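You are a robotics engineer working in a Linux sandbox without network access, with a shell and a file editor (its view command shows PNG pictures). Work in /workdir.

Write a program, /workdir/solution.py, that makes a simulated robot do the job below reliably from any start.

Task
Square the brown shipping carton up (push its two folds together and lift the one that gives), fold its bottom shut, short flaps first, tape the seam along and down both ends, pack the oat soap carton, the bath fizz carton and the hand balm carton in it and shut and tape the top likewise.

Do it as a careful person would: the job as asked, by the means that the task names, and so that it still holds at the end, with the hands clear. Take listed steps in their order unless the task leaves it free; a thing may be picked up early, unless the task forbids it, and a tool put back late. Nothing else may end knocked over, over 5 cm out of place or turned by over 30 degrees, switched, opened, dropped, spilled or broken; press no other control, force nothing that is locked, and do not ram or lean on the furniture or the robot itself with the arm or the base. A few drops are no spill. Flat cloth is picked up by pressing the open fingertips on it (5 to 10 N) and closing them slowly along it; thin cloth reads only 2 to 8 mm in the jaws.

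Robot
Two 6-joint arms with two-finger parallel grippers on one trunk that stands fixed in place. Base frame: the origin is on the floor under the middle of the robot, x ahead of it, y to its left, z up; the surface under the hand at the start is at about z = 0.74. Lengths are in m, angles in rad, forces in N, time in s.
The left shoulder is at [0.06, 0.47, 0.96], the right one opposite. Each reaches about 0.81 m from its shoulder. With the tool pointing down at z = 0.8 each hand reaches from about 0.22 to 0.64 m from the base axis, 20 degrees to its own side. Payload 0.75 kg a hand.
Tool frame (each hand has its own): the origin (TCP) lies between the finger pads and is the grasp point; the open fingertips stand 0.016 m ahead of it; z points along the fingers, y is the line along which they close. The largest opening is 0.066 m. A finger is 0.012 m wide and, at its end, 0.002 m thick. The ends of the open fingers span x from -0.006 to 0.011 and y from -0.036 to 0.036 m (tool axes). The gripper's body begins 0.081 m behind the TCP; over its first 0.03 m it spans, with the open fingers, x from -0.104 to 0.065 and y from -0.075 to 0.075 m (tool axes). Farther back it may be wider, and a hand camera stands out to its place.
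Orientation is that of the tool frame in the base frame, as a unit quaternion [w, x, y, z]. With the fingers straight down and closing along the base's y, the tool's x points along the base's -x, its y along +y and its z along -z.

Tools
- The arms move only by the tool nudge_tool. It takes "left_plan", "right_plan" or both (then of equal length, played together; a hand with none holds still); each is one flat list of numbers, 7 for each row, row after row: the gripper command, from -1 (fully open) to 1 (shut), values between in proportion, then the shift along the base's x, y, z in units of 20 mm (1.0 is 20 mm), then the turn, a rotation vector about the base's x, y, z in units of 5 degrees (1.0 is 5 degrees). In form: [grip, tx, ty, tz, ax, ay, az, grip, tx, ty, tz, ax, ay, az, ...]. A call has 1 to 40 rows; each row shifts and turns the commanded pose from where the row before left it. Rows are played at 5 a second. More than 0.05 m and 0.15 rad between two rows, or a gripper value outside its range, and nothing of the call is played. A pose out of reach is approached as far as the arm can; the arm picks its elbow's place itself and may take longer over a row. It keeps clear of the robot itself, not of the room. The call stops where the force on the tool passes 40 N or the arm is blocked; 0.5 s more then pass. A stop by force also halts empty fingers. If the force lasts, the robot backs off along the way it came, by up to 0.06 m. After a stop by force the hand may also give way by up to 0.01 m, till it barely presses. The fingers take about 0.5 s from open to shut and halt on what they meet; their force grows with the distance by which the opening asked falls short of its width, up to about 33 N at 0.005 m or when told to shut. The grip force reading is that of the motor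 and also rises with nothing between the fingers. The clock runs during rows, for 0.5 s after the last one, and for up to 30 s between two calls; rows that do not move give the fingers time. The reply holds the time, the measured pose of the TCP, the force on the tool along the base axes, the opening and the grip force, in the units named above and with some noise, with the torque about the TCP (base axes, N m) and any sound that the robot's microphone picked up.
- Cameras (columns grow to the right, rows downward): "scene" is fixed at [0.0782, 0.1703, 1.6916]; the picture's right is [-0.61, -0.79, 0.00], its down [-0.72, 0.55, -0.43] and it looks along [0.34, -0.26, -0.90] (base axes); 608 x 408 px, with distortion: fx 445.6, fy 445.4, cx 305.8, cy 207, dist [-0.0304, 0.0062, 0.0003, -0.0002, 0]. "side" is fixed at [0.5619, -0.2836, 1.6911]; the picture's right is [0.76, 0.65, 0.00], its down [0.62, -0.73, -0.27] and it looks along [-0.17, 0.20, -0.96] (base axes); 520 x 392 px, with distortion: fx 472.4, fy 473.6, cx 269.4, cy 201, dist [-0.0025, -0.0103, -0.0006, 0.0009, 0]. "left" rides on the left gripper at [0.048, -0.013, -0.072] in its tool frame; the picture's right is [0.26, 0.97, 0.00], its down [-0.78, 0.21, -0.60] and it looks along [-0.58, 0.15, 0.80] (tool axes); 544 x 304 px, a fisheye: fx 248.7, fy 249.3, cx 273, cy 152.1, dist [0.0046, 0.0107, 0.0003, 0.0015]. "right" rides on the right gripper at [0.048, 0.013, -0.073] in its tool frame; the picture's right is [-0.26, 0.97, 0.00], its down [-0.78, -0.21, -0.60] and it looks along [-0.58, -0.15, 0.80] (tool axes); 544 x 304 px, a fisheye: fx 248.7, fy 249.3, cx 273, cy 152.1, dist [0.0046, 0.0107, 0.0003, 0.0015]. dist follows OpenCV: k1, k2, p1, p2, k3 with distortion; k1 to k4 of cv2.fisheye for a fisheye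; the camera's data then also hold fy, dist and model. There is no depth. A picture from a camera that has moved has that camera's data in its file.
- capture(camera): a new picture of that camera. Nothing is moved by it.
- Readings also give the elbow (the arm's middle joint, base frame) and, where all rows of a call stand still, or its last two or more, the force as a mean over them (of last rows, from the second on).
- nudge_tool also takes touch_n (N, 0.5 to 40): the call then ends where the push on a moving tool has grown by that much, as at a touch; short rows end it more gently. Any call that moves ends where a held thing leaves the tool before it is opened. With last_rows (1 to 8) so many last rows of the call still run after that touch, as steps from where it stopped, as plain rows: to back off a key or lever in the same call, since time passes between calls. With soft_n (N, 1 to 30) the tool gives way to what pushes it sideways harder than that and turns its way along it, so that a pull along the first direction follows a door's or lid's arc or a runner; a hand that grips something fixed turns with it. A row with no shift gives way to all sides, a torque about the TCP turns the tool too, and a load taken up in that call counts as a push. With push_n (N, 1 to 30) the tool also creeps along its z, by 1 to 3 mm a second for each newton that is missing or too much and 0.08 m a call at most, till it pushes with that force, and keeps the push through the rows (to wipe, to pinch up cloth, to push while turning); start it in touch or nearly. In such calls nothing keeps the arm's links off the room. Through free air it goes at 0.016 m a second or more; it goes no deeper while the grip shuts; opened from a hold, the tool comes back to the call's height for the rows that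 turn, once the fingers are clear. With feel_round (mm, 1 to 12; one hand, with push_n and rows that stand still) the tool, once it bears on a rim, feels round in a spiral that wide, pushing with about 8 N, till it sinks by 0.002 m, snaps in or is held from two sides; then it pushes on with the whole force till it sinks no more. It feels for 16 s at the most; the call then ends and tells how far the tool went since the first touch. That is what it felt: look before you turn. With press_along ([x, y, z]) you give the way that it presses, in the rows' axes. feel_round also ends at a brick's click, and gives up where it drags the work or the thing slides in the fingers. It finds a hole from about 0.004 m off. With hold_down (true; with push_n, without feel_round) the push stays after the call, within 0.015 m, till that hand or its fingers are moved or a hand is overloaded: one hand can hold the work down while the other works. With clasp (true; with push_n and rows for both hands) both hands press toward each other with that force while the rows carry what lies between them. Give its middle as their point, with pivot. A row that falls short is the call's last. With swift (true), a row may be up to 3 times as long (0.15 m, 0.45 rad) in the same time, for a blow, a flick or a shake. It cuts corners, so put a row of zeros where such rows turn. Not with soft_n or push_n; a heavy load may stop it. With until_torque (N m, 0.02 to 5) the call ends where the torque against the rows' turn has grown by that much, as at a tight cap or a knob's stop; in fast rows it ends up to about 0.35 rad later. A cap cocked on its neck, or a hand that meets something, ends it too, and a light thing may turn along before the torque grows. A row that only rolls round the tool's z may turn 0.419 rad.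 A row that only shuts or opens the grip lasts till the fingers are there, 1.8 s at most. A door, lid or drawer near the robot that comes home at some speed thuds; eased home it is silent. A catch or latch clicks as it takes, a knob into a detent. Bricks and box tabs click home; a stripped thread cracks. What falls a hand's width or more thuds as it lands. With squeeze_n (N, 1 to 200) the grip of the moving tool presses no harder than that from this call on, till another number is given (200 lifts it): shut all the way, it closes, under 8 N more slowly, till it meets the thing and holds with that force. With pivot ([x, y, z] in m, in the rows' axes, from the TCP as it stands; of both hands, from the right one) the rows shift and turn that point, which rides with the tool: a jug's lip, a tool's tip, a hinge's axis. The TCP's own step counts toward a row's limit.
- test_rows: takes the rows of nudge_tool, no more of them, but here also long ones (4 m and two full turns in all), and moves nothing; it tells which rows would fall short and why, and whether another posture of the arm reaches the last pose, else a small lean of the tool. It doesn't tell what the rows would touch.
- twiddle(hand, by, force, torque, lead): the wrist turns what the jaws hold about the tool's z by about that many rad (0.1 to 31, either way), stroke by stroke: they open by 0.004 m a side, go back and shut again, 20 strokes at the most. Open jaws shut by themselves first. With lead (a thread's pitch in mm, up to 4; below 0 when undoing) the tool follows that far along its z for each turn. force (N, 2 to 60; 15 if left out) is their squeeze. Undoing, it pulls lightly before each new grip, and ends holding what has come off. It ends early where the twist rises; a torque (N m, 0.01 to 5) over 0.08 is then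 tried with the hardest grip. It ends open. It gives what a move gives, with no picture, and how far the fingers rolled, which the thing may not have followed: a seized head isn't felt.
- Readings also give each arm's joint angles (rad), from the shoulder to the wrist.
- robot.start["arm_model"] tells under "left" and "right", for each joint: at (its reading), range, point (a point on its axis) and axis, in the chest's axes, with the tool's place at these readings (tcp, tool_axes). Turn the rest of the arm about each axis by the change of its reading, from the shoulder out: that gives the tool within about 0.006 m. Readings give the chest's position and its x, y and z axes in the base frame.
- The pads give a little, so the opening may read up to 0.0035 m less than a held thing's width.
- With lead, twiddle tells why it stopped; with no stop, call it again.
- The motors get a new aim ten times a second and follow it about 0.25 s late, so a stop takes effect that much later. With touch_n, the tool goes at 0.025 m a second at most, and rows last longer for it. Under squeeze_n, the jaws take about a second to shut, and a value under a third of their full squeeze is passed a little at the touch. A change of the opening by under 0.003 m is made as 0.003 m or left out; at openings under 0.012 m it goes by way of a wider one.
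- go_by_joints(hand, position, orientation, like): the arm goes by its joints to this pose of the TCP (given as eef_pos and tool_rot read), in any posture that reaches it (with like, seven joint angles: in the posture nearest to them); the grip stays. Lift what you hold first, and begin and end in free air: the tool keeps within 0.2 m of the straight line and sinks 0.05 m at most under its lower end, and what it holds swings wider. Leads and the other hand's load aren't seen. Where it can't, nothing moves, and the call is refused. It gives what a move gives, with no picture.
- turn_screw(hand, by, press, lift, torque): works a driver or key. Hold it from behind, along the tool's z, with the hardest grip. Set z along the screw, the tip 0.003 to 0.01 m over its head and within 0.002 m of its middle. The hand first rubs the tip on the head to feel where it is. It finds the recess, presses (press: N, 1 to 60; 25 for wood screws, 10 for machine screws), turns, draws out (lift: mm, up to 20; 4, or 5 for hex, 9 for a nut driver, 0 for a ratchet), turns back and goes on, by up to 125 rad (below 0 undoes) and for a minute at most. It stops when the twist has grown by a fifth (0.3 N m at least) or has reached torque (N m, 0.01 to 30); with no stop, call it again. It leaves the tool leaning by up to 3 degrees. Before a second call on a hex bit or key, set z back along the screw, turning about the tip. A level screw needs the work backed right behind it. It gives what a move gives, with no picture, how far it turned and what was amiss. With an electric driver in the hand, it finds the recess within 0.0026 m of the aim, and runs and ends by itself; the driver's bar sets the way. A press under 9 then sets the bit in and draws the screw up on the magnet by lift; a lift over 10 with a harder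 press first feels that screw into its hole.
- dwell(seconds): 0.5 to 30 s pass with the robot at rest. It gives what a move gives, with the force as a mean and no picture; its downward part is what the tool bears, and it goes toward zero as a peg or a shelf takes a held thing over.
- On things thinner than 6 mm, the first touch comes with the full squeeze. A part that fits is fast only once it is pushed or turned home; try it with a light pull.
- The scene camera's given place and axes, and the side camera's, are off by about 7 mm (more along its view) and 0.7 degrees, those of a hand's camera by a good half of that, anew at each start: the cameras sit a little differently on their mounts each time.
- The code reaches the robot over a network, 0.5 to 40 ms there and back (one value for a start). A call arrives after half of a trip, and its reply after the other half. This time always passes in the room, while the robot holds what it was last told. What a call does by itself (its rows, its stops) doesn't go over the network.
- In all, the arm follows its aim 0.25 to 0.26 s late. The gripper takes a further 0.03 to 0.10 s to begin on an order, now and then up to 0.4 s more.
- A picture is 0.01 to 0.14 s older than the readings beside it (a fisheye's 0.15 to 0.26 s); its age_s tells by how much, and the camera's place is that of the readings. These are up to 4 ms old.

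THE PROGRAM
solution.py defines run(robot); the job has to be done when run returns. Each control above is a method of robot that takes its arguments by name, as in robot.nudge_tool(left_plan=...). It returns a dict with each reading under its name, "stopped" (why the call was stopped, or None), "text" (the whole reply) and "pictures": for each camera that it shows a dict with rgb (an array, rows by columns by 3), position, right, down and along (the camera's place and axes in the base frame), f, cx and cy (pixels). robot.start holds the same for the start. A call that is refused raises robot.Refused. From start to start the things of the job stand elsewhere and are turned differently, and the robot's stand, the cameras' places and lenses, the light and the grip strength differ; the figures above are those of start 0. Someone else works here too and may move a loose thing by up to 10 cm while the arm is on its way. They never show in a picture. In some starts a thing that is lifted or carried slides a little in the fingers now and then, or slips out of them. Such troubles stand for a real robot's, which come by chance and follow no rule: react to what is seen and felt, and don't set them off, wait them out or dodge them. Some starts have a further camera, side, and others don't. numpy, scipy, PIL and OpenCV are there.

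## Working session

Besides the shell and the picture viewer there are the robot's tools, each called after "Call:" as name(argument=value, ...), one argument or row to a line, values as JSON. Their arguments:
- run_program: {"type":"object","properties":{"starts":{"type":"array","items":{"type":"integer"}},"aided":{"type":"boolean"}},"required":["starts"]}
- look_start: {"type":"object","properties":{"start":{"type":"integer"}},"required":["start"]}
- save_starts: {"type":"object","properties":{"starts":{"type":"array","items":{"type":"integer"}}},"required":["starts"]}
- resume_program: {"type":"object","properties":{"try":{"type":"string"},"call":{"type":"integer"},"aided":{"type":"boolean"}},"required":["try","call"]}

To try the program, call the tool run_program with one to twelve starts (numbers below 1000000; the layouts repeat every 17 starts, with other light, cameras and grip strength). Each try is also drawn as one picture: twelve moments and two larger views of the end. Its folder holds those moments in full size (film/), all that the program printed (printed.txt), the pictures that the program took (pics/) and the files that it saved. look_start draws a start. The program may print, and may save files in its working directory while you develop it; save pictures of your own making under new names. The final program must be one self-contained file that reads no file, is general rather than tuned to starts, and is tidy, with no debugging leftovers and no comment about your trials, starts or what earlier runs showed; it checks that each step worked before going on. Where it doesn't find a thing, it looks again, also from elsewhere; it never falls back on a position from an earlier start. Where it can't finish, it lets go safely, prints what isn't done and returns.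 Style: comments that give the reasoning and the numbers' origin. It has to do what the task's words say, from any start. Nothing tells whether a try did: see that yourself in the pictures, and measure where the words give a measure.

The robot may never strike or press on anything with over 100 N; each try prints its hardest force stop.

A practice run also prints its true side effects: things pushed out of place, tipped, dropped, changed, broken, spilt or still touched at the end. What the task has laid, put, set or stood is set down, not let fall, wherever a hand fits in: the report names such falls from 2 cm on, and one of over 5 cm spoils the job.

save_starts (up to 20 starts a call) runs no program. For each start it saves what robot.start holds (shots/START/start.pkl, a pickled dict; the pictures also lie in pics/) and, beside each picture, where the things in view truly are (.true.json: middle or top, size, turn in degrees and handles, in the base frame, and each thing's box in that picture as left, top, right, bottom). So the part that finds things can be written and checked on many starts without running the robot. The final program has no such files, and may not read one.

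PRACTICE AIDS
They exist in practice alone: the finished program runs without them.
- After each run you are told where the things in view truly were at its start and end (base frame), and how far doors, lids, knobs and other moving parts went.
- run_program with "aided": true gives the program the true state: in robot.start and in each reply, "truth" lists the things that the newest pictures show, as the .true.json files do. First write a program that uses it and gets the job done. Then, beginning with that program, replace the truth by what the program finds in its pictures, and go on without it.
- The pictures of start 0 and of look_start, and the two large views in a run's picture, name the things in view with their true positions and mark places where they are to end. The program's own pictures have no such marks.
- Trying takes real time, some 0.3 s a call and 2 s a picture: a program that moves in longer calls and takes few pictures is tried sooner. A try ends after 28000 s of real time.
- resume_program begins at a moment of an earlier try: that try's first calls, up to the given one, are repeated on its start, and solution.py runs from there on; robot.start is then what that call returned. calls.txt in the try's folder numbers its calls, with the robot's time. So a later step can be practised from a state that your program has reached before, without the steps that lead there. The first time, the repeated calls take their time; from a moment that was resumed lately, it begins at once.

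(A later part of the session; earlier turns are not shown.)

```bash
cd /workdir && cat src/10_geometry.py src/20_arm.py
```

```text
import itertools
from dataclasses import dataclass, field, replace
from functools import partial

import cv2
import numpy as np
from scipy.ndimage import gaussian_filter, maximum_filter
from scipy.spatial import cKDTree
from scipy.spatial.transform import Rotation

# ======================================================================================
# Geometry. Lengths are in metres, angles in radians, forces in newtons.
# ======================================================================================

DEG = np.pi / 180
X, Y, Z = np.eye(3)
TABLE = 0.74  # the calibration is shifted so that the table top lies exactly here


class Trouble(Exception):
    """A step did not work; the text says what was seen or felt."""


def vec(*numbers):
    return np.array(numbers, float)


def length(v):
    return np.linalg.norm(v, axis=-1)


def unit(v):
    return v / length(v)[..., None]


def wrapped(angle, period=2 * np.pi):
    return (angle + period / 2) % period - period / 2


def turned(rotation_vector):
    return Rotation.from_rotvec(rotation_vector).as_matrix()


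def turn_of(R):
    return Rotation.from_matrix(R).as_rotvec()


def turn_about(k, angle):
    """The turn about axis k, for one angle or an array of them."""
    R = np.zeros(np.shape(angle) + (3, 3))
    R[..., k, k], R[..., k - 1, k - 2], R[..., k - 2, k - 1] = 1, np.sin(angle), -np.sin(angle)
    R[..., k - 1, k - 1] = R[..., k - 2, k - 2] = np.cos(angle)
    return R


Rx, Ry, Rz = (partial(turn_about, k) for k in range(3))


def axes_from(z, x):
    """Axes with the given z, and x as near to the given one as can be."""
    z = unit(z)
    x = unit(x - z * (x @ z))
    return np.column_stack([x, np.cross(z, x), z])


DOWN = axes_from(-Z, -X)


def slanted(heading, slant, spin=0.0):
    """Tool axes for fingers that slant from straight down toward `heading` (degrees).

    Without spin the fingers close along a level line; at 90 degrees, in the upright plane.
    """
    return Rz(heading * DEG) @ Ry(-slant * DEG) @ DOWN @ Rz(spin * DEG)


@dataclass(frozen=True)
class Frame:
    """A place and three axes. Called with local coordinates, it gives the point."""

    p: np.ndarray
    R: np.ndarray

    def __call__(self, *local):
        return self.p + self.R @ local

    def __matmul__(self, other):
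        return Frame(self(*other.p), self.R @ other.R)

    def inverse(self):
        return Frame(-self.R.T @ self.p, self.R.T)

    def local(self, points):
        return (points - self.p) @ self.R

    def world(self, points):
        return points @ self.R.T + self.p

    @property
    def yaw(self):
        return np.arctan2(self.R[1, 0], self.R[0, 0])


def on_table(x, y, yaw, height=0.0):
    return Frame(vec(x, y, TABLE + height), Rz(yaw))


BASE = Frame(np.zeros(3), np.eye(3))


class Block:
    """A cuboid between two corners that are given in a frame."""

    def __init__(self, low, high, frame=BASE):
        self.half = np.subtract(high, low) / 2
        self.frame = Frame(frame(*(low + self.half)), frame.R)

    def distance(self, points):
        """From each point to the surface; below zero inside."""
        d = np.abs(self.frame.local(points)) - self.half
        return length(np.maximum(d, 0)) + np.minimum(d.max(-1), 0)

    def skin(self, spacing=0.016):
        """Points all over the surface."""
        ticks = [np.linspace(-1, 1, int(2 * h / spacing) + 2) for h in self.half]
        grid = np.array(list(itertools.product(*ticks)))
        return self.frame.world(grid[np.abs(grid).max(1) == 1] * self.half)


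def clearance(points, blocks):
    """The least distance of the points from the blocks; exact only under 0.05 m."""
    low, high = points.min(0), points.max(0)
    middle, radius = (low + high) / 2, length(high - low) / 2
    near = [b for b in blocks if b.distance(middle) < radius + 0.05]
    return min([0.05] + [b.distance(points).min() for b in near])
# ======================================================================================
# The arms
# ======================================================================================

# Link lengths and joint ranges are those of robot.start["arm_model"]. The reading's third
# joint is fixed at zero and left out. All poses in this program are of the fingertips.
UPPER_ARM = vec(0.0595, 0, 0.3)
FOREARM, WRIST_TO_TIP, TCP_TO_TIP = 0.3, 0.216, 0.016
CRANK = np.arctan2(UPPER_ARM[0], UPPER_ARM[2])
LOWEST = vec(-3.054, -1.815, CRANK + 10 * DEG, -3.054, -1.833, -3.054)  # elbow never straight
HIGHEST = vec(3.054, 1.222, 3.107, 3.054, 2.199, 3.054)
SWING = vec(0.5, 0.5, 0.4, 0.2, 0.2, 0.12)  # about how far the hand moves for each joint's radian
WIDEST = 0.066

# The joints act as springs with dry friction. STIFFNESS (N m per rad) is the force reading
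# over the joints' lag; DRAG is the lag that is left after a move in free air.
STIFFNESS = vec(68, 220, 260, 54, 86, 13)
DRAG = vec(0.2, 0.5, 0.4, 0.1, 0.2, 0.1) * DEG
SAG = 8.0  # the arms also droop as if this weight hung from the wrist

# The right gripper, measured in pictures, in mm from the fingertips along the tool's axes.
# The left one is its mirror image.
GRIPPER = np.vstack([Block(vec(*low) / 1000, vec(*high) / 1000).skin() for low, high in (
    ((-35, -75, -118), (30, 75, -97)),     # finger rail
    ((30, 0, -114), (65, 28, -78)),        # hand camera
    ((-42, -25, -151), (20, 25, -116)),    # motor
    ((-122, -28, -154), (-40, 28, -114)),  # bracket with a second, larger camera
    ((-30, -36, -231), (30, 36, -151)))])  # wrist
# One finger: a chisel of 12 x 2 mm that swells to 56 x 26 mm over its first 54 mm.
FINGER = np.array([(side * (0.006 + 0.022 * swell), back * (0.002 + 0.024 * swell), -depth)
                   for depth in np.arange(0, 0.098, 0.009)
                   for swell in [min(1, depth / 0.054)]
                   for side in (-1, 0, 1) for back in (0, 1)])
SLEEVE = 0.028 * Rz(np.arange(8) * np.pi / 4) @ X  # a ring round the forearm

# Where the hand cameras nominally sit, in the same axes (from the cameras' own data).
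MOUNT = {"left": Frame(vec(0.048, -0.013, -0.089), turned([-0.544, -0.419, 1.264])),
         "right": Frame(vec(0.048, 0.013, -0.089), turned([-0.448, -0.583, 1.760]))}


@dataclass(frozen=True)
class Aim:
    """What a hand is to do: fingertip place, tool axes, opening, and a force to exert."""

    tip: np.ndarray
    R: np.ndarray
    gap: float = 0.0
    push: np.ndarray = field(default_factory=lambda: np.zeros(3))

    def but(self, **changes):
        return replace(self, **changes)

    def shifted(self, step):
        return replace(self, tip=self.tip + step)

    def toward(self, other, part):
        return Aim(self.tip + part * (other.tip - self.tip),
                   turned(part * turn_of(other.R @ self.R.T)) @ self.R,
                   self.gap + part * (other.gap - self.gap),
                   self.push + part * (other.push - self.push))

    def within(self, frame, swivel=0.0, spin=0.0):
        """This aim was given in `frame`; the same in the base frame. The hand may also be
        turned (degrees) about the upright through its tips, and about its own axis."""
        R = Rz(swivel * DEG) @ self.R @ Rz(spin * DEG) if swivel or spin else self.R
        return Aim(frame(*self.tip), frame.R @ R, self.gap, frame.R @ self.push)


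class Arm:
    """One arm: its kinematics, its calibration, its last readings and its last order."""

    def __init__(self, name):
        self.name = name
        self.side = 1 if name == "right" else -1  # also the end of the carton that it works at
        self.shoulder = vec(0.06, -0.47 * self.side, 0.96)
        # Six joint offsets, the camera's shift and turn on its mount, the base's shift.
        self.errors = np.zeros(15)
        self.slack = np.zeros(6)    # -1 to 1: which way each joint's friction last resisted
        self.bias = np.zeros(6)     # correction of place and turn, found by `Rig.trim`
        self.contact = np.zeros(3)  # the point that does the work, in the tool's axes
        self.load = None            # (middle in the tool's axes, weight) of a held thing
        self.held = None            # points on a held thing, in the tool's axes
        self.aim = self.wanted = self.ordered = None
        self.angles = self.residue = self.force = self.gap = None

    # ---- kinematics

    def links(self, q, nominal=False):
        """Fingertip frame, then a point on each joint's axis and that axis."""
        shoulder = self.shoulder if nominal else self.shoulder + self.errors[12:]
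        upper = Rz(self.side * q[0]) @ Ry(q[1])
        fore = upper @ Ry(q[2])
        rolled = fore @ Rz(self.side * q[3])
        R = rolled @ Ry(q[4]) @ Rz(self.side * q[5])
        elbow = shoulder + upper @ UPPER_ARM
        wrist = elbow + FOREARM * fore[:, 2]
        points = np.array([shoulder, shoulder, elbow, elbow, wrist, wrist])
        axes = np.array([self.side * Z, upper[:, 1], upper[:, 1], self.side * fore[:, 2],
                         rolled[:, 1], self.side * R[:, 2]])
        return Frame(wrist + WRIST_TO_TIP * R[:, 2], R), points, axes

    def jacobian(self, q, point):
        _, points, axes = self.links(q)
        return np.vstack([np.cross(axes, point - points).T, axes.T])

    def solve(self, tip, R, bend=1):
        """Joint angles for one pose or many. `bend` is the sign of the wrist's bend."""
        x, y, z = np.moveaxis(tip - WRIST_TO_TIP * R[..., 2] - self.shoulder - self.errors[12:], -1, 0)
        upper, out = length(UPPER_ARM), np.hypot(x, y)
        cosine = (out ** 2 + z ** 2 - upper ** 2 - FOREARM ** 2) / (2 * upper * FOREARM)
        elbow = np.arccos(np.clip(cosine, -1, 1))
        waist = np.arctan2(y, x)
        lift = np.arctan2(out, z) - np.arctan2(FOREARM * np.sin(elbow), upper + FOREARM * np.cos(elbow))
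        M = Ry(-lift - elbow) @ Rz(-waist) @ R
        return np.stack([self.side * waist, lift - CRANK, elbow + CRANK,
                         self.side * np.arctan2(bend * M[..., 1, 2], bend * M[..., 0, 2]),
                         bend * np.arccos(np.clip(M[..., 2, 2], -1, 1)),
                         self.side * np.arctan2(bend * M[..., 2, 1], -bend * M[..., 2, 0])], -1)

    def room(self, q):
        """The least angle left to a joint's end, or to a straight wrist (which is singular)."""
        read = q - self.errors[:6]
        return min(np.min(read - LOWEST), np.min(HIGHEST - read), np.min(np.abs(read[..., 4])))

    def best_bend(self, aims):
        """The room along a path, and the bend that gives it. A joint that jumps has none."""
        tips, turns = np.array([a.tip for a in aims]), np.array([a.R for a in aims])
        paths = {bend: self.solve(tips, turns, bend) for bend in (1, -1)}
        return max((-1 if (np.abs(np.diff(q, axis=0)) > np.pi / 2).any() else self.room(q), bend)
                   for bend, q in paths.items())

    def shape(self, q, gap, bare=0.0):
        """Points on forearm, gripper and what it holds, without the fingers' first `bare` m."""
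        hand, (_, _, elbow, _, wrist, _), axes = self.links(q)
        finger = FINGER[FINGER[:, 2] <= -bare] + gap / 2 * Y
        own = [GRIPPER * (1, self.side, 1), finger, finger * (1, -1, 1)]
        if self.held is not None:
            own.append(self.held)
        ring = SLEEVE @ axes_from(axes[3], axes[2]).T
        forearm = np.linspace(elbow, wrist, 12)[:, None] + ring
        return np.vstack([hand.world(np.vstack(own)), forearm.reshape(-1, 3)])

    # ---- readings

    def take(self, reply):
        self.angles = np.delete(reply[self.name + "_joint angles"], 2)
        tcp = self.links(self.angles, nominal=True)[0](0, 0, -TCP_TO_TIP)
        self.residue = reply[self.name + "_eef_pos"] - tcp  # the place is read more finely
        self.force = np.array(reply[self.name + "_wrist_force"])
        self.gap = reply[self.name + "_width"]

    @property
    def q(self):
        return self.angles + self.errors[:6]

    @property
    def frame(self):
        hand = self.links(self.q)[0]
        return Frame(hand.p + self.residue, hand.R)

    @property
    def tip(self):
        return self.frame.p

    @property
    def bend(self):
        return 1 if self.wanted[4] >= 0 else -1

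    @property
    def miss(self):
        """How far the working point and the tool's turn are from the aim."""
        place = Frame(self.aim.tip, self.aim.R)(*self.contact) - self.frame(*self.contact)
        return np.r_[place, turn_of(self.aim.R @ self.frame.R.T)]

    @property
    def busy(self):
        return self.aim.push.any()

    def accept_pose(self):
        """After a stop, the robot's order is the pose that the arm has reached."""
        self.aim = Aim(self.tip, self.frame.R, self.aim.gap if self.aim else min(self.gap, WIDEST))
        self.wanted, self.ordered = self.q, self.links(self.angles, nominal=True)[0]
        self.bias, self.slack = np.zeros(6), np.zeros(6)

    # ---- orders

    def order(self, aim, bend=None):
        """The joint angles and the pose to ask for, so that the true hand does `aim`."""
        R = turned(self.bias[3:]) @ aim.R
        tip = aim.tip + self.bias[:3] + (aim.R - R) @ self.contact
        q = min((self.solve(tip, R, b) for b in ([bend] if bend else [1, -1])),
                key=lambda option: np.abs(option - self.wanted).sum())
        # A force comes from winding the joints' springs up by its torque. The robot takes a
        # lag of 0.13 rad for a blocked arm.
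        forces = [(self.contact, aim.push), (-WRIST_TO_TIP * Z, SAG * Z)]
        if self.load:
            forces.append((self.load[0], self.load[1] * Z))
        torque = sum(force @ self.jacobian(q, tip + R @ point)[:3] for point, force in forces)
        q = q + np.clip(torque / STIFFNESS, -0.105, 0.105)
        # Friction changes sides within the first quarter of a degree of a joint's move.
        self.slack = np.clip(self.slack + (q - self.wanted) / (0.25 * DEG), -1, 1)
        self.aim, self.wanted = aim, q
        angles = q - self.errors[:6] + self.slack * DRAG
        self.ordered = self.links(angles, nominal=True)[0]
        return angles, self.ordered


def listed(way):
    return way if isinstance(way, list) else [way]


def tcp_of(frame):
    return frame(0, 0, -TCP_TO_TIP)


def parked(arm):
    """High up and out at the side, where a hand is in nobody's way; and the wrist's bend there."""
    return Aim(vec(0.3, -0.45 * arm.side, 1.03), DOWN, arm.aim.gap), 1


class Rig:
    """Both arms, and the blocks that they have to keep clear of."""

    def __init__(self, robot):
        self.robot = robot
        self.left, self.right = self.arms = Arm("left"), Arm("right")
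        self.sounds = ""
        self.random = np.random.default_rng(0)
        # The robot's platform overhangs the table, 0.1 m higher, up to x = 0.183.
        self.things = {"table": [Block((0, -1, 0.5), (1.2, 1, TABLE))],
                       "platform": [Block((-0.25, -0.65, 0.77), (0.186, 0.65, 0.842))]}
        for arm in self.arms:
            arm.take(robot.start)
            arm.accept_pose()

    def blocks(self, *without):
        return [b for name, blocks in self.things.items() if name not in without for b in blocks]

    def other(self, arm):
        return self.left if arm is self.right else self.right

    def call(self, control, **arguments):
        try:
            reply = getattr(self.robot, control)(**arguments)
        except self.robot.Refused as why:
            for arm in self.arms:
                arm.accept_pose()
            raise Trouble(f"the robot refused a move: {why}") from None
        if "left_eef_pos" in reply:
            for arm in self.arms:
                arm.take(reply)
        self.sounds += "".join(line for line in reply["text"].split("\n") if "heard" in line)
        return reply

    def move(self, ways, step=0.02, turn=5 * DEG, rest=1, stops=(), **options):
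        """Lead one hand or both through aims, {arm: aim or list of aims}, in straight lines.

        A row takes 0.2 s, so `step` and `turn` set the speed. Returns why the robot stopped,
        if that is among the expected `stops`; any other stop is trouble.
        """
        ways = {arm: [arm.aim] + listed(way) for arm, way in ways.items()}
        rows = []
        for legs in zip(*(zip(way, way[1:]) for way in ways.values())):
            count = 1 + int(max(max(length(b.tip - a.tip) / step, length(turn_of(b.R @ a.R.T)) / turn,
                                    length(b.push - a.push) / 3) for a, b in legs) - 1e-6)
            rows += [[a.toward(b, (k + 1) / count) for a, b in legs] for k in range(count)]
        rows += rows[-1:] * rest
        while rows:
            plans = {arm: [] for arm in ways}
            while rows and max(map(len, plans.values())) < 7 * 34:  # at most 40 rows a call
                self.add_row(plans, rows.pop(0))
            reply = self.call("nudge_tool", **{a.name + "_plan": p for a, p in plans.items()}, **options)
            for arm in ways:
                if reply["stopped"] or f"{arm.name} hand out of reach" in reply["text"]:
                    arm.accept_pose()
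            if reply["stopped"]:
                if any(expected in reply["stopped"] for expected in stops):
                    return reply["stopped"]
                raise Trouble(reply["stopped"])
        return None

    @staticmethod
    def add_row(plans, aims):
        """One row for each hand, in nudge_tool's units; cut up if it is longer than allowed."""
        steps = []
        for arm, aim in zip(plans, aims):
            before = arm.ordered
            after = arm.order(aim)[1]
            steps.append((tcp_of(after) - tcp_of(before), turn_of(after.R @ before.R.T)))
        count = 1 + int(max(max(length(shift) / 0.045, length(turn) / 0.14) for shift, turn in steps))
        for plan, aim, (shift, turn) in zip(plans.values(), aims, steps):
            grip = np.clip(1 - 2 * aim.gap / WIDEST, -1, 1)
            plan += [float(n) for n in (grip, *shift / count / 0.02, *turn / count / (5 * DEG))] * count

    def trim(self, *arms, tries=2, within=0.0015, only=None):
        """Correct the orders by what the hands still miss; along one direction if `only`."""
        for _ in range(tries):
            todo = []
            for arm in arms:
                miss = arm.miss if only is None else np.r_[only * (arm.miss[:3] @ only), 0, 0, 0]
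                if length(miss[:3]) > 0.025:
                    raise Trouble(f"something holds the {arm.name} hand back")
                if length(miss[:3]) > within or length(miss[3:]) > 1 * DEG:
                    arm.bias = arm.bias + miss
                    todo.append(arm)
            if not todo:
                return
            self.move({arm: arm.aim for arm in todo}, rest=2)

    def bear(self, arm, normal):
        """In contact the surface decides where the tips are. Move the order along its normal
        to there, so that the hand presses with just the force of its aim."""
        for _ in range(3):
            if abs(arm.miss[:3] @ normal) > 0.012:
                raise Trouble(f"the {arm.name} hand does not bear on what it should")
            beyond = -(arm.miss + arm.bias)[:3] @ normal
            if abs(beyond) > 0.0007:
                arm.bias = arm.bias + np.r_[beyond * normal, 0, 0, 0]
                self.move({arm: arm.aim}, rest=2)

    def grip(self, arm, gap, **options):
        self.move({arm: arm.aim.but(gap=gap)}, rest=2, stops=("held thing",), **options)

    # ---- moves through free air

    def travel(self, goals):
        """Take hands to aims, {arm: (aim, bend)}, by their joints and round whatever is in the way.

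        The hand with the easier way goes first. If there is none, a free hand makes room.
        """
        waiting = dict(goals)
        free = [arm for arm in self.arms if not arm.busy]
        while waiting:
            routes = ((arm, self.route(arm, *goal, attempts)) for attempts in (0, 40, 400) for arm, goal in waiting.items())
            arm, route = next(((arm, route) for arm, route in routes if route), (None, None))
            if route:
                self.follow(arm, route, waiting.pop(arm)[0].gap)
            else:
                arm = next((arm for arm in free if self.other(arm) in waiting), None)
                route = arm and self.route(arm, *parked(arm), 400)
                if not route:
                    raise Trouble("the hands find no free way")
                self.follow(arm, route, arm.aim.gap)
            free = [other for other in free if other is not arm]

    def park(self, *arms):
        self.travel({arm: parked(arm) for arm in arms})

    def follow(self, arm, route, gap):
        if abs(gap - arm.aim.gap) > 0.002:
            self.move({arm: arm.aim.but(gap=gap)}, rest=0)
        arm.bias = np.zeros(6)
        for start, end in zip(route, route[1:]):
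            # Short legs keep go_by_joints on the line in joint space that was checked.
            legs = 1 + int(np.max(np.abs(end - start) / vec(45, 45, 45, 100, 70, 200) / DEG))
            for q in np.linspace(start, end, legs + 1)[1:]:
                hand = arm.links(q)[0]
                angles, ordered = arm.order(Aim(hand.p, hand.R, gap), 1 if q[4] >= 0 else -1)
                reply = self.call("go_by_joints", hand=arm.name, position=tcp_of(ordered).tolist(),
                                  orientation=np.roll(Rotation.from_matrix(ordered.R).as_quat(), 1).tolist(),
                                  like=np.insert(angles, 2, 0).tolist())
                if reply["stopped"]:
                    arm.accept_pose()
                    raise Trouble(reply["stopped"])

    def route(self, arm, aim, bend, attempts):
        """Joint angles from here to an aim: straight if that is free, else over random stations."""
        blocks, other = self.blocks(), self.other(arm)
        neighbour = cKDTree(other.shape(other.q, other.gap))

        def distances(q):
            points = arm.shape(q, aim.gap)
            return clearance(points, blocks), neighbour.query(points, distance_upper_bound=0.05)[0].min()

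        start, goal = arm.solve(arm.aim.tip, arm.aim.R, arm.bend), arm.solve(aim.tip, aim.R, bend)
        if arm.room(goal) <= 0 or distances(goal)[1] < 0.015:
            return None
        ends = [(q, min(distances(q)) - 0.003) for q in (start, goal)]

        def passable(a, b):
            # 25 mm of room, but less near an end that has less itself.
            line = np.linspace(a, b, 3 + int(np.abs(b - a) @ SWING / 0.025))
            return all(min(distances(q)) >= min([0.025] + [room + 0.03 * np.abs(q - end).max() for end, room in ends])
                       for q in self.random.permutation(line))

        def station(near, scatter):
            hand = arm.links(near)[0]
            q = arm.solve(hand.p + self.random.uniform(0.03, 0.2) * Z, hand.R, 1 if near[4] >= 0 else -1)
            return q + scatter * self.random.normal(size=6) * vec(0.3, 0.2, 0.2, 0.4, 0.3, 0.4)

        if passable(start, goal):
            return [start, goal]
        trees = [[start]], [[goal]]
        for attempt in range(attempts):
            grown, facing = trees[attempt % 2], trees[1 - attempt % 2]
            branch = grown[self.random.integers(len(grown))]
            q = station(branch[-1], min(1.5, attempt / 40))
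            x, _, z = arm.links(q)[0].p  # only over the table is the room known
            if len(branch) < 3 and x > 0.14 and z < 1.35 and arm.room(q) > 3 * DEG and passable(branch[-1], q):
                grown.append(branch + [q])
                for match in sorted(facing, key=len)[:8]:
                    if passable(q, match[-1]):
                        return (branch + [q] + match[::-1])[::1 if attempt % 2 == 0 else -1]
        return None
```

```bash
cd /workdir && cat src/50_things.py src/55_cell.py
```

```text
# ======================================================================================
# The things on the table. Their sizes were measured in calibrated pictures.
# ======================================================================================

# The carton's frame lies on the table under its middle: u (x) runs along its length, away
# from the left arm, and v (y) across it. Sizes are between the middles of the walls.
HALF_LENGTH, HALF_WIDTH, DEPTH, FLAP, CARD = 0.112, 0.077, 0.101, 0.076, 0.0035
UNDER = 0.004        # the short flaps hinge this much lower, to go under the long ones
RIGHT_FOLD = 0.26    # u of the flat carton's far fold; its near one is at -END
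END = HALF_LENGTH + CARD / 2  # u of an end wall's outer face
# Flap angles from upright, inward: the short ones at -u and +u, the long ones at -v and +v.
OPEN, TUCKED, SHUT = DEG * vec(0, 0, 0, 0), DEG * vec(90, 90, 0, 0), DEG * vec(90, 90, 90, 90)


def flat_shape():
    """The border of the upper layer: a short and a long wall, with slots between their flaps."""
    half = 0.001 * vec((-113, 0, 6), (-113, 50, 6), (-109, 50, 6), (-109, 123.5, 6), (38, 123.5, 11),
                       (38, 51, 11), (42, 51, 12), (42, 126.5, 12), (256, 126.5, 12), (256, 50, 12),
                       (260, 50, 12), (260, 0, 12))
    return np.array([line(a, b) for border in (half, half * (1, -1, 1)) for a, b in zip(border, border[1:])])


def tube_shape(upper, lower):
    """The squared carton about its middle, with the flaps at both ends folded as given.
    A crease that was never folded does not show, so there the flap is part of its wall."""
    plates = []
    for side in -1, 1:
        for long, out, along, half in ((0, side * X, Y, HALF_LENGTH), (1, side * Y, X, HALF_WIDTH)):
            width, rise = HALF_LENGTH + HALF_WIDTH - half, DEPTH / 2 - UNDER * (1 - long)
            corner, ends = half * out - width * along, []
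            for up, angles in (Z, upper), (-Z, lower):
                angle = angles[2 * long + (side > 0)]
                ends.append((rise if angle else rise + FLAP) * up)
                if angle:
                    plates.append(plate(corner + rise * up + 0.002 * along, (2 * width - 0.004) * along,
                                        FLAP * (np.cos(angle) * up - np.sin(angle) * out)))
            plates.append(plate(corner + ends[1], 2 * width * along, ends[0] - ends[1]))
    return np.array(plates)


@dataclass(frozen=True)
class Carton:
    """Where the carton is and how far the work on it has got."""

    frame: Frame
    posture: str = "flat"  # then "lying" (squared), "bottom up" and "upright"
    flaps: np.ndarray = field(default_factory=OPEN.copy)  # those at its upper end
    skew: float = 0.0      # how far its end walls, going up or toward +v, lean toward +u

    def but(self, **changes):
        return replace(self, **changes)

    @property
    def rim(self):
        """Height of the upper long flaps' hinges; bottom up, it stands on its top flaps."""
        return DEPTH + (FLAP if self.posture == "bottom up" else CARD)

    @property
    def mouth(self):
        return self.frame @ Frame(self.rim * Z, np.eye(3))

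    def shape(self):
        if self.posture == "flat":
            return flat_shape()
        shape = tube_shape(self.flaps, SHUT if self.posture == "upright" else OPEN)
        leaning = np.array([X, Rz(-self.skew) @ Y, Z])
        if self.posture == "lying":
            return (shape + HALF_WIDTH * Y) @ leaning @ Rx(90 * DEG).T + CARD / 2 * Z
        return shape @ leaning + (self.rim - DEPTH / 2) * Z

    def outline(self):
        """Points along all its edges."""
        shape = self.frame.world(self.shape())
        return points_on(shape, *stations(shape, 0.02))[0]

    def blocks(self):
        corners = self.shape().reshape(-1, 3)
        return [Block(corners.min(0) - CARD / 2, corners.max(0) + CARD / 2, self.frame)]


def fit_carton(views, guess, spread):
    """The carton as the views show it, the share of its edges found, the doubt about its place,
    and its height error. `spread` is how far off the guess may be."""
    def carton_at(x, y, yaw, height, skew, *flaps):
        return guess.but(frame=on_table(x, y, yaw, height), skew=skew, flaps=flaps * np.sign(guess.flaps))

    def shape_at(*numbers):
        carton = carton_at(*numbers)
        return carton.frame.world(carton.shape())

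    (x, y, yaw, height, *angles), found, doubt = fit(
        shape_at, (*guess.frame.p[:2], guess.frame.yaw, 0, guess.skew, *guess.flaps),
        (spread, spread, 5 * spread, 0.003, 10 * spread, *[6 * DEG] * 4), tones(views), (16, 12, 8, 5, 3, 2.5))
    return carton_at(x, y, yaw, 0, *angles), found, doubt[:2].max(), height


def find_carton(views, expected, reach=0.12, turn=36 * DEG):
    """The carton near where it is expected, the share of its edges found, and its height error."""
    yaws = expected.frame.yaw + np.arange(-turn, turn + DEG, 3 * DEG)
    carton, found, doubt, height = max((fit_carton(views, expected.but(frame=on_table(*place)), 0.01) for place
                                        in likely_places(expected.shape(), views, expected.frame.p, reach, yaws)),
                                       key=lambda result: result[1])
    # One face alone can fit well and still leave the place open.
    return carton, found * (doubt < 0.0015), height


# The goods: name, colour of the pack, size. They lie on a board 8 mm thick.
GOODS = {"oat soap carton": ("yellow", vec(0.086, 0.052, 0.032)),
         "bath fizz carton": ("purple", vec(0.104, 0.048, 0.040)),
         "hand balm carton": ("teal", vec(0.128, 0.038, 0.034))}
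BOARD = vec(0.18, 0.24, 0.008)


def find_good(views, name, near, reach, floor=TABLE, behind=()):
    """A pack as a block with its long side along x, or None. It may have tipped on its side."""
    colour, size = GOODS[name]
    images, results = painted(views, colour), []
    for patch in patches(images, near, reach, floor + 0.02)[:2]:
        middle = patch.mean(0)
        along = np.linalg.svd(patch - middle, full_matrices=False)[2][0]
        for sides, turn in itertools.product((size, size[[0, 2, 1]]), (0, 35 * DEG, -35 * DEG)):
            def shape_at(*numbers):
                return on_table(*numbers).world(cuboid(sides))

            spread = (0.02, 0.02, 20 * DEG, 0.004)
            guess = (*middle[:2], np.arctan2(along[1], along[0]) + turn, floor - TABLE + sides[2] / 2)
            numbers, outline, _ = fit(shape_at, guess, spread, images, (20, 12, 8, 5, 3), behind)
            numbers, edges, _ = fit(shape_at, numbers, spread, tones(views), (3, 2.5), behind)
            if outline > 0.3 and edges > 0.5:
                results.append((outline + edges, Block(-sides / 2, sides / 2, on_table(*numbers))))
            if outline + edges > 1.3:
                break
    return max(results, key=lambda result: result[0])[1] if results else None


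def find_board(views, goods):
    """The board under the goods, which lie in a row across it."""
    middle = np.mean([good.frame.p for good in goods], 0)
    shape = plate(BOARD * (-0.5, -0.5, 1), BOARD * X, BOARD * Y)[None]
    cover = np.vstack([good.frame.world(cuboid(2 * good.half)) for good in goods])
    fits = [fit(lambda *numbers: on_table(*numbers).world(shape), place, (0.01, 0.01, 3 * DEG), tones(views),
                (8, 5, 3), cover) for place in likely_places(shape, views, middle, 0.06, np.arange(0, 180, 4) * DEG, 2)]
    return Block(BOARD * (-0.5, -0.5, 0), BOARD * (0.5, 0.5, 1), on_table(*max(fits, key=lambda r: r[1])[0]))


# The tape gun's frame: origin in the middle of its roller, x toward its nose, y toward the
# roll, z along the roller. It lies on its side, with z up.
ROLLER, ROLL = 0.012, vec(-0.1048, 0.0593, 0)
HANDLE, HANDLE_SIZE = vec(-0.2283, 0.0308, 0), vec(0.127, 0.019, 0.0275)
GUN_HEIGHT, GUN_WEIGHT, GUN_MIDDLE = 0.028, 4.5, vec(-0.115, 0.045, 0)
GUN_SHAPE = np.vstack([ring(0.054, ROLL + 0.026 * Z), ring(0.0365, ROLL + 0.0275 * Z), cuboid(HANDLE_SIZE, HANDLE)])


def gun_blocks(frame):
    return [Block(ROLL - (0.052, 0.052, 0.028), ROLL + (0.052, 0.052, 0.029), frame),
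            Block(vec(-0.175, -0.002, -0.028), vec(-0.05, 0.06, -0.022), frame),  # side plate
            Block(vec(-0.05, -0.012, -0.028), vec(0.012, 0.03, 0.027), frame),    # tape, roller and blade
            Block(HANDLE - HANDLE_SIZE / 2, HANDLE + HANDLE_SIZE / 2, frame)]


def find_gun(views, near, reach):
    """The frame of the gun as it lies, or None. The red handle and hub give the first guess."""
    results = []
    for patch in patches(painted(views, "red"), near, reach, TABLE + 0.045)[:3]:
        middle = patch.mean(0)
        _, extent, (along, *_) = np.linalg.svd(patch - middle, full_matrices=False)
        for turn in (0, np.pi) if extent[0] > 2 * extent[1] else ():
            yaw = np.arctan2(along[1], along[0]) + turn
            numbers, found, _ = fit(lambda *n: on_table(*n).world(GUN_SHAPE - HANDLE), (*middle[:2], yaw, GUN_HEIGHT),
                                    (0.015, 0.015, 6 * DEG, 0.003), tones(views), (16, 12, 8, 5, 3, 2.5))
            frame = on_table(*numbers) @ Frame(-HANDLE, np.eye(3))
            if found > 0.55 and patches(painted(views, "orange"), frame(*ROLL), 0.04, TABLE + 0.045):
                results.append((found, frame))
    return max(results, key=lambda result: result[0])[1] if results else None


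def find_leaflet(points, random):
    """The instruction sheet that leans behind the work: the steep plane with the most features."""
    points = points[(np.abs(points - (0.75, -0.2, TABLE + 0.15)) < (0.3, 0.45, 0.13)).all(1)]
    trios = points[random.integers(len(points), size=(400, 3))]
    normals = unit(np.cross(trios[:, 1] - trios[:, 0], trios[:, 2] - trios[:, 0]) + 1e-12)
    near = np.abs(normals @ points.T - (normals * trios[:, 0]).sum(1)[:, None]) < 0.004
    face = points[near[np.argmax(near.sum(1) * (np.abs(normals[:, 2]) < 0.8))]]
    back = np.linalg.svd(face - face.mean(0), full_matrices=False)[2][2]
    frame = Frame(face.mean(0), axes_from(back * np.sign(back[0]), Z))
    low, high = np.percentile(frame.local(face), (0.5, 99.5), axis=0)
    return Block(vec(low[0] - 0.05, low[1] - 0.025, -0.002), vec(high[0] + 0.03, high[1] + 0.025, 0.1), frame)
# ======================================================================================
# Knowing where the things are, and choosing where to work
# ======================================================================================

@dataclass(frozen=True)
class Way:
    """The aims that a hand will pass, in the frame of its work. It may take any style among
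    the `swivels` and `spins` (see `Aim.within`), and come close to the things it `touches`."""

    arm: Arm
    aims: list
    swivels: tuple = (0,)
    spins: tuple = (0,)
    touches: tuple = ("carton",)
    holds: np.ndarray = None  # points on what it will then carry, in the tool's axes


@dataclass(frozen=True)
class Needs:
    """What a step needs of the carton's site: ways for the hands, and room for `swept` points.
    The search for a site begins at the `usual` one, which follows from the arms' reach."""

    ways: list
    swept: np.ndarray
    usual: Frame = None


class Cell(Rig):
    """The rig, together with what it knows of the things."""

    def __init__(self, robot):
        super().__init__(robot)
        self.carton = self.gun = None

    def note_carton(self, carton):
        self.carton, self.things["carton"] = carton, carton.blocks()

    def note_gun(self, frame):
        self.gun, self.things["gun"] = frame, gun_blocks(frame)

    def judge(self, way, site, enough=1.0, floor=-np.inf):
        """The best style for a way at a site: its ease, the style, and the wrist's bend.

        An ease of 1 means 10 degrees short of every joint's end and 15 mm clear of all things.
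        The search ends at `enough`, and spends no time on what is under `floor`.
        """
        arm, blocks, best = way.arm, self.blocks(*way.touches), (floor, None, None)
        for style in itertools.product(way.swivels, way.spins):
            aims = [aim.within(site, *style) for aim in way.aims]
            room, bend = arm.best_bend(aims)
            ease = room / (10 * DEG)
            for aim in aims:
                if ease > best[0]:
                    points = arm.shape(arm.solve(aim.tip, aim.R, bend), aim.gap, bare=0.03)
                    if way.holds is not None:
                        points = np.vstack([points, Frame(aim.tip, aim.R).world(way.holds)])
                    ease = min(ease, clearance(points, blocks) / 0.015)
            if ease > best[0]:
                best = ease, style, bend
            if ease >= enough:
                break
        return best

    def ease(self, needs, site, floor=-np.inf):
        """The least ease among the ways and the swept room of `needs`, up to 1."""
        least = min(1, clearance(site.world(needs.swept), self.blocks("table", "carton")) / 0.015)
        for way in needs.ways:
            if least > floor:
                least = min(least, self.judge(way, site, least, floor)[0])
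        return least

    def look(self, arm, target, distance=0.34, unlike=()):
        """A picture of `target` from a free place near the hand, but away from earlier views.
        A hand that holds something down stays where it is."""
        if arm.busy:
            return [View(self, arm)]

        def cost(aim):
            eye = Frame(aim.tip, aim.R)(*MOUNT[arm.name].p)
            novelty = min([0.15] + [length(eye - view.eye.p) for view in unlike])
            return np.abs(arm.solve(aim.tip, aim.R) - arm.q) @ SWING - 8 * novelty

        other = self.other(arm)
        neighbour = cKDTree(other.shape(other.q, other.gap))
        gap = WIDEST if arm.held is None else arm.aim.gap
        aims = [looking(arm, target + distance * unit(self.random.uniform((-1, -1, 0.7), 1)), target,
                        self.random.uniform(-100, 100)).but(gap=gap) for _ in range(400)]
        for aim in sorted(aims, key=cost):
            q = arm.solve(aim.tip, aim.R)
            if arm.room(q) > 8 * DEG:
                points, sight = arm.shape(q, gap), np.linspace(aim.tip, target, 8)
                if clearance(points, self.blocks()) > 0.04 and neighbour.query([*points, *sight])[0].min() > 0.05:
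                    route = self.route(arm, aim, 1, attempts=40)
                    if route:
                        self.follow(arm, route, gap)
                        return [View(self, arm)]
        return []


def identify(cell, views, points):
    """Find every thing in the calibrated views, and level the calibration on their heights."""
    carton, found, height = find_carton(views, Carton(on_table(0.4, -0.15, -90 * DEG)), 0.22, 66 * DEG)
    goods = {name: find_good(views, name, vec(0.45, 0.1), 0.4, TABLE + BOARD[2]) for name in GOODS}
    gun = find_gun(views, vec(0.45, -0.5), 0.4)
    missing = [name for name, thing in {"flat carton": found > 0.55, "tape gun": gun, **goods}.items() if not thing]
    if missing:
        raise Trouble("cannot find the " + " and the ".join(missing))
    level = np.mean([height, gun.p[2] - TABLE - GUN_HEIGHT]
                    + [good.frame.p[2] - good.half[2] - TABLE - BOARD[2] for good in goods.values()])
    for arm in cell.arms:
        arm.errors[14] -= level
        arm.aim = arm.aim.shifted(-level * Z)
    for view in views:
        view.place()
    cell.note_carton(carton)
    cell.note_gun(on_table(*gun.p[:2], gun.yaw, GUN_HEIGHT))
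    cell.things.update({name: [good] for name, good in goods.items()})
    cell.things["board"] = [find_board(views, goods.values())]
    cell.things["leaflet"] = [find_leaflet(points - level * Z, cell.random)]


def take_stock(cell):
    """Calibrate the arms and find the things; what is missed is looked for from other places."""
    # Until they are found: room for low things anywhere, and for tall ones at the back.
    cell.things["unknown"] = [Block((0.15, -0.8, 0.7), (1, 0.6, 0.86)), Block((0.55, -0.6, 0.7), (1, 0.2, 1.01))]
    cell.park(*cell.arms)
    views = survey(cell, scatter=0.03 if cell.left.errors.any() else 0.0)
    identify(cell, views, calibrate(cell, views))
    del cell.things["unknown"]


def locate(cell, expected):
    """Find the carton with both hands' cameras, from ever more places."""
    views = []
    for reach in 0.06, 0.12, 0.2:
        for arm in cell.arms:
            views += cell.look(arm, expected.outline().mean(0), unlike=views)
        carton, found, _ = find_carton(views, expected, reach)
        if found > 0.55:
            cell.note_carton(carton)
            return views
    raise Trouble(f"cannot find the carton {expected.posture}")


def apart(first, second):
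    """About how far a carton's ends move between two frames."""
    return length(first.p - second.p) + HALF_LENGTH * abs(wrapped(first.yaw - second.yaw))


def between(first, second, part):
    return on_table(*(first.p + part * (second.p - first.p))[:2], first.yaw + part * wrapped(second.yaw - first.yaw))


class Stance:
    """Hands that have gone to the first aims of their ways, and now work in the site's frame."""

    def __init__(self, cell, site, *ways):
        self.cell, self.site = cell, site
        choices = [cell.judge(way, site, enough=1.2) for way in ways]
        if min(ease for ease, _, _ in choices) <= 0:
            raise Trouble("the hands have no room there")
        self.styles = {way.arm: style for way, (_, style, _) in zip(ways, choices)}
        cell.travel({way.arm: (way.aims[0].within(site, *style), bend) for way, (_, style, bend) in zip(ways, choices)})

    def move(self, ways, **options):
        return self.cell.move({arm: [aim.within(self.site, *self.styles[arm]) for aim in listed(way)]
                               for arm, way in ways.items()}, **options)

    def tip(self, arm):
        return self.site.local(arm.tip)


def stand_by(cell, *ways):
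    """Take a stance at the carton and look once more: someone may have moved it meanwhile.

    From so near, the views can confirm its place, but are too narrow to find a new one.
    """
    stance = Stance(cell, cell.carton.frame, *ways)
    carton, found, *_ = fit_carton([View(cell, arm) for arm in stance.styles], cell.carton, 0.003)
    if found > 0.42 and apart(stance.site, carton.frame) < 0.007:
        cell.note_carton(carton)
        stance.site = carton.frame
        return stance
    locate(cell, cell.carton)
    if apart(stance.site, cell.carton.frame) > 0.015:
        raise Trouble("the carton was not where it had been seen")
    return Stance(cell, cell.carton.frame, *ways)
```

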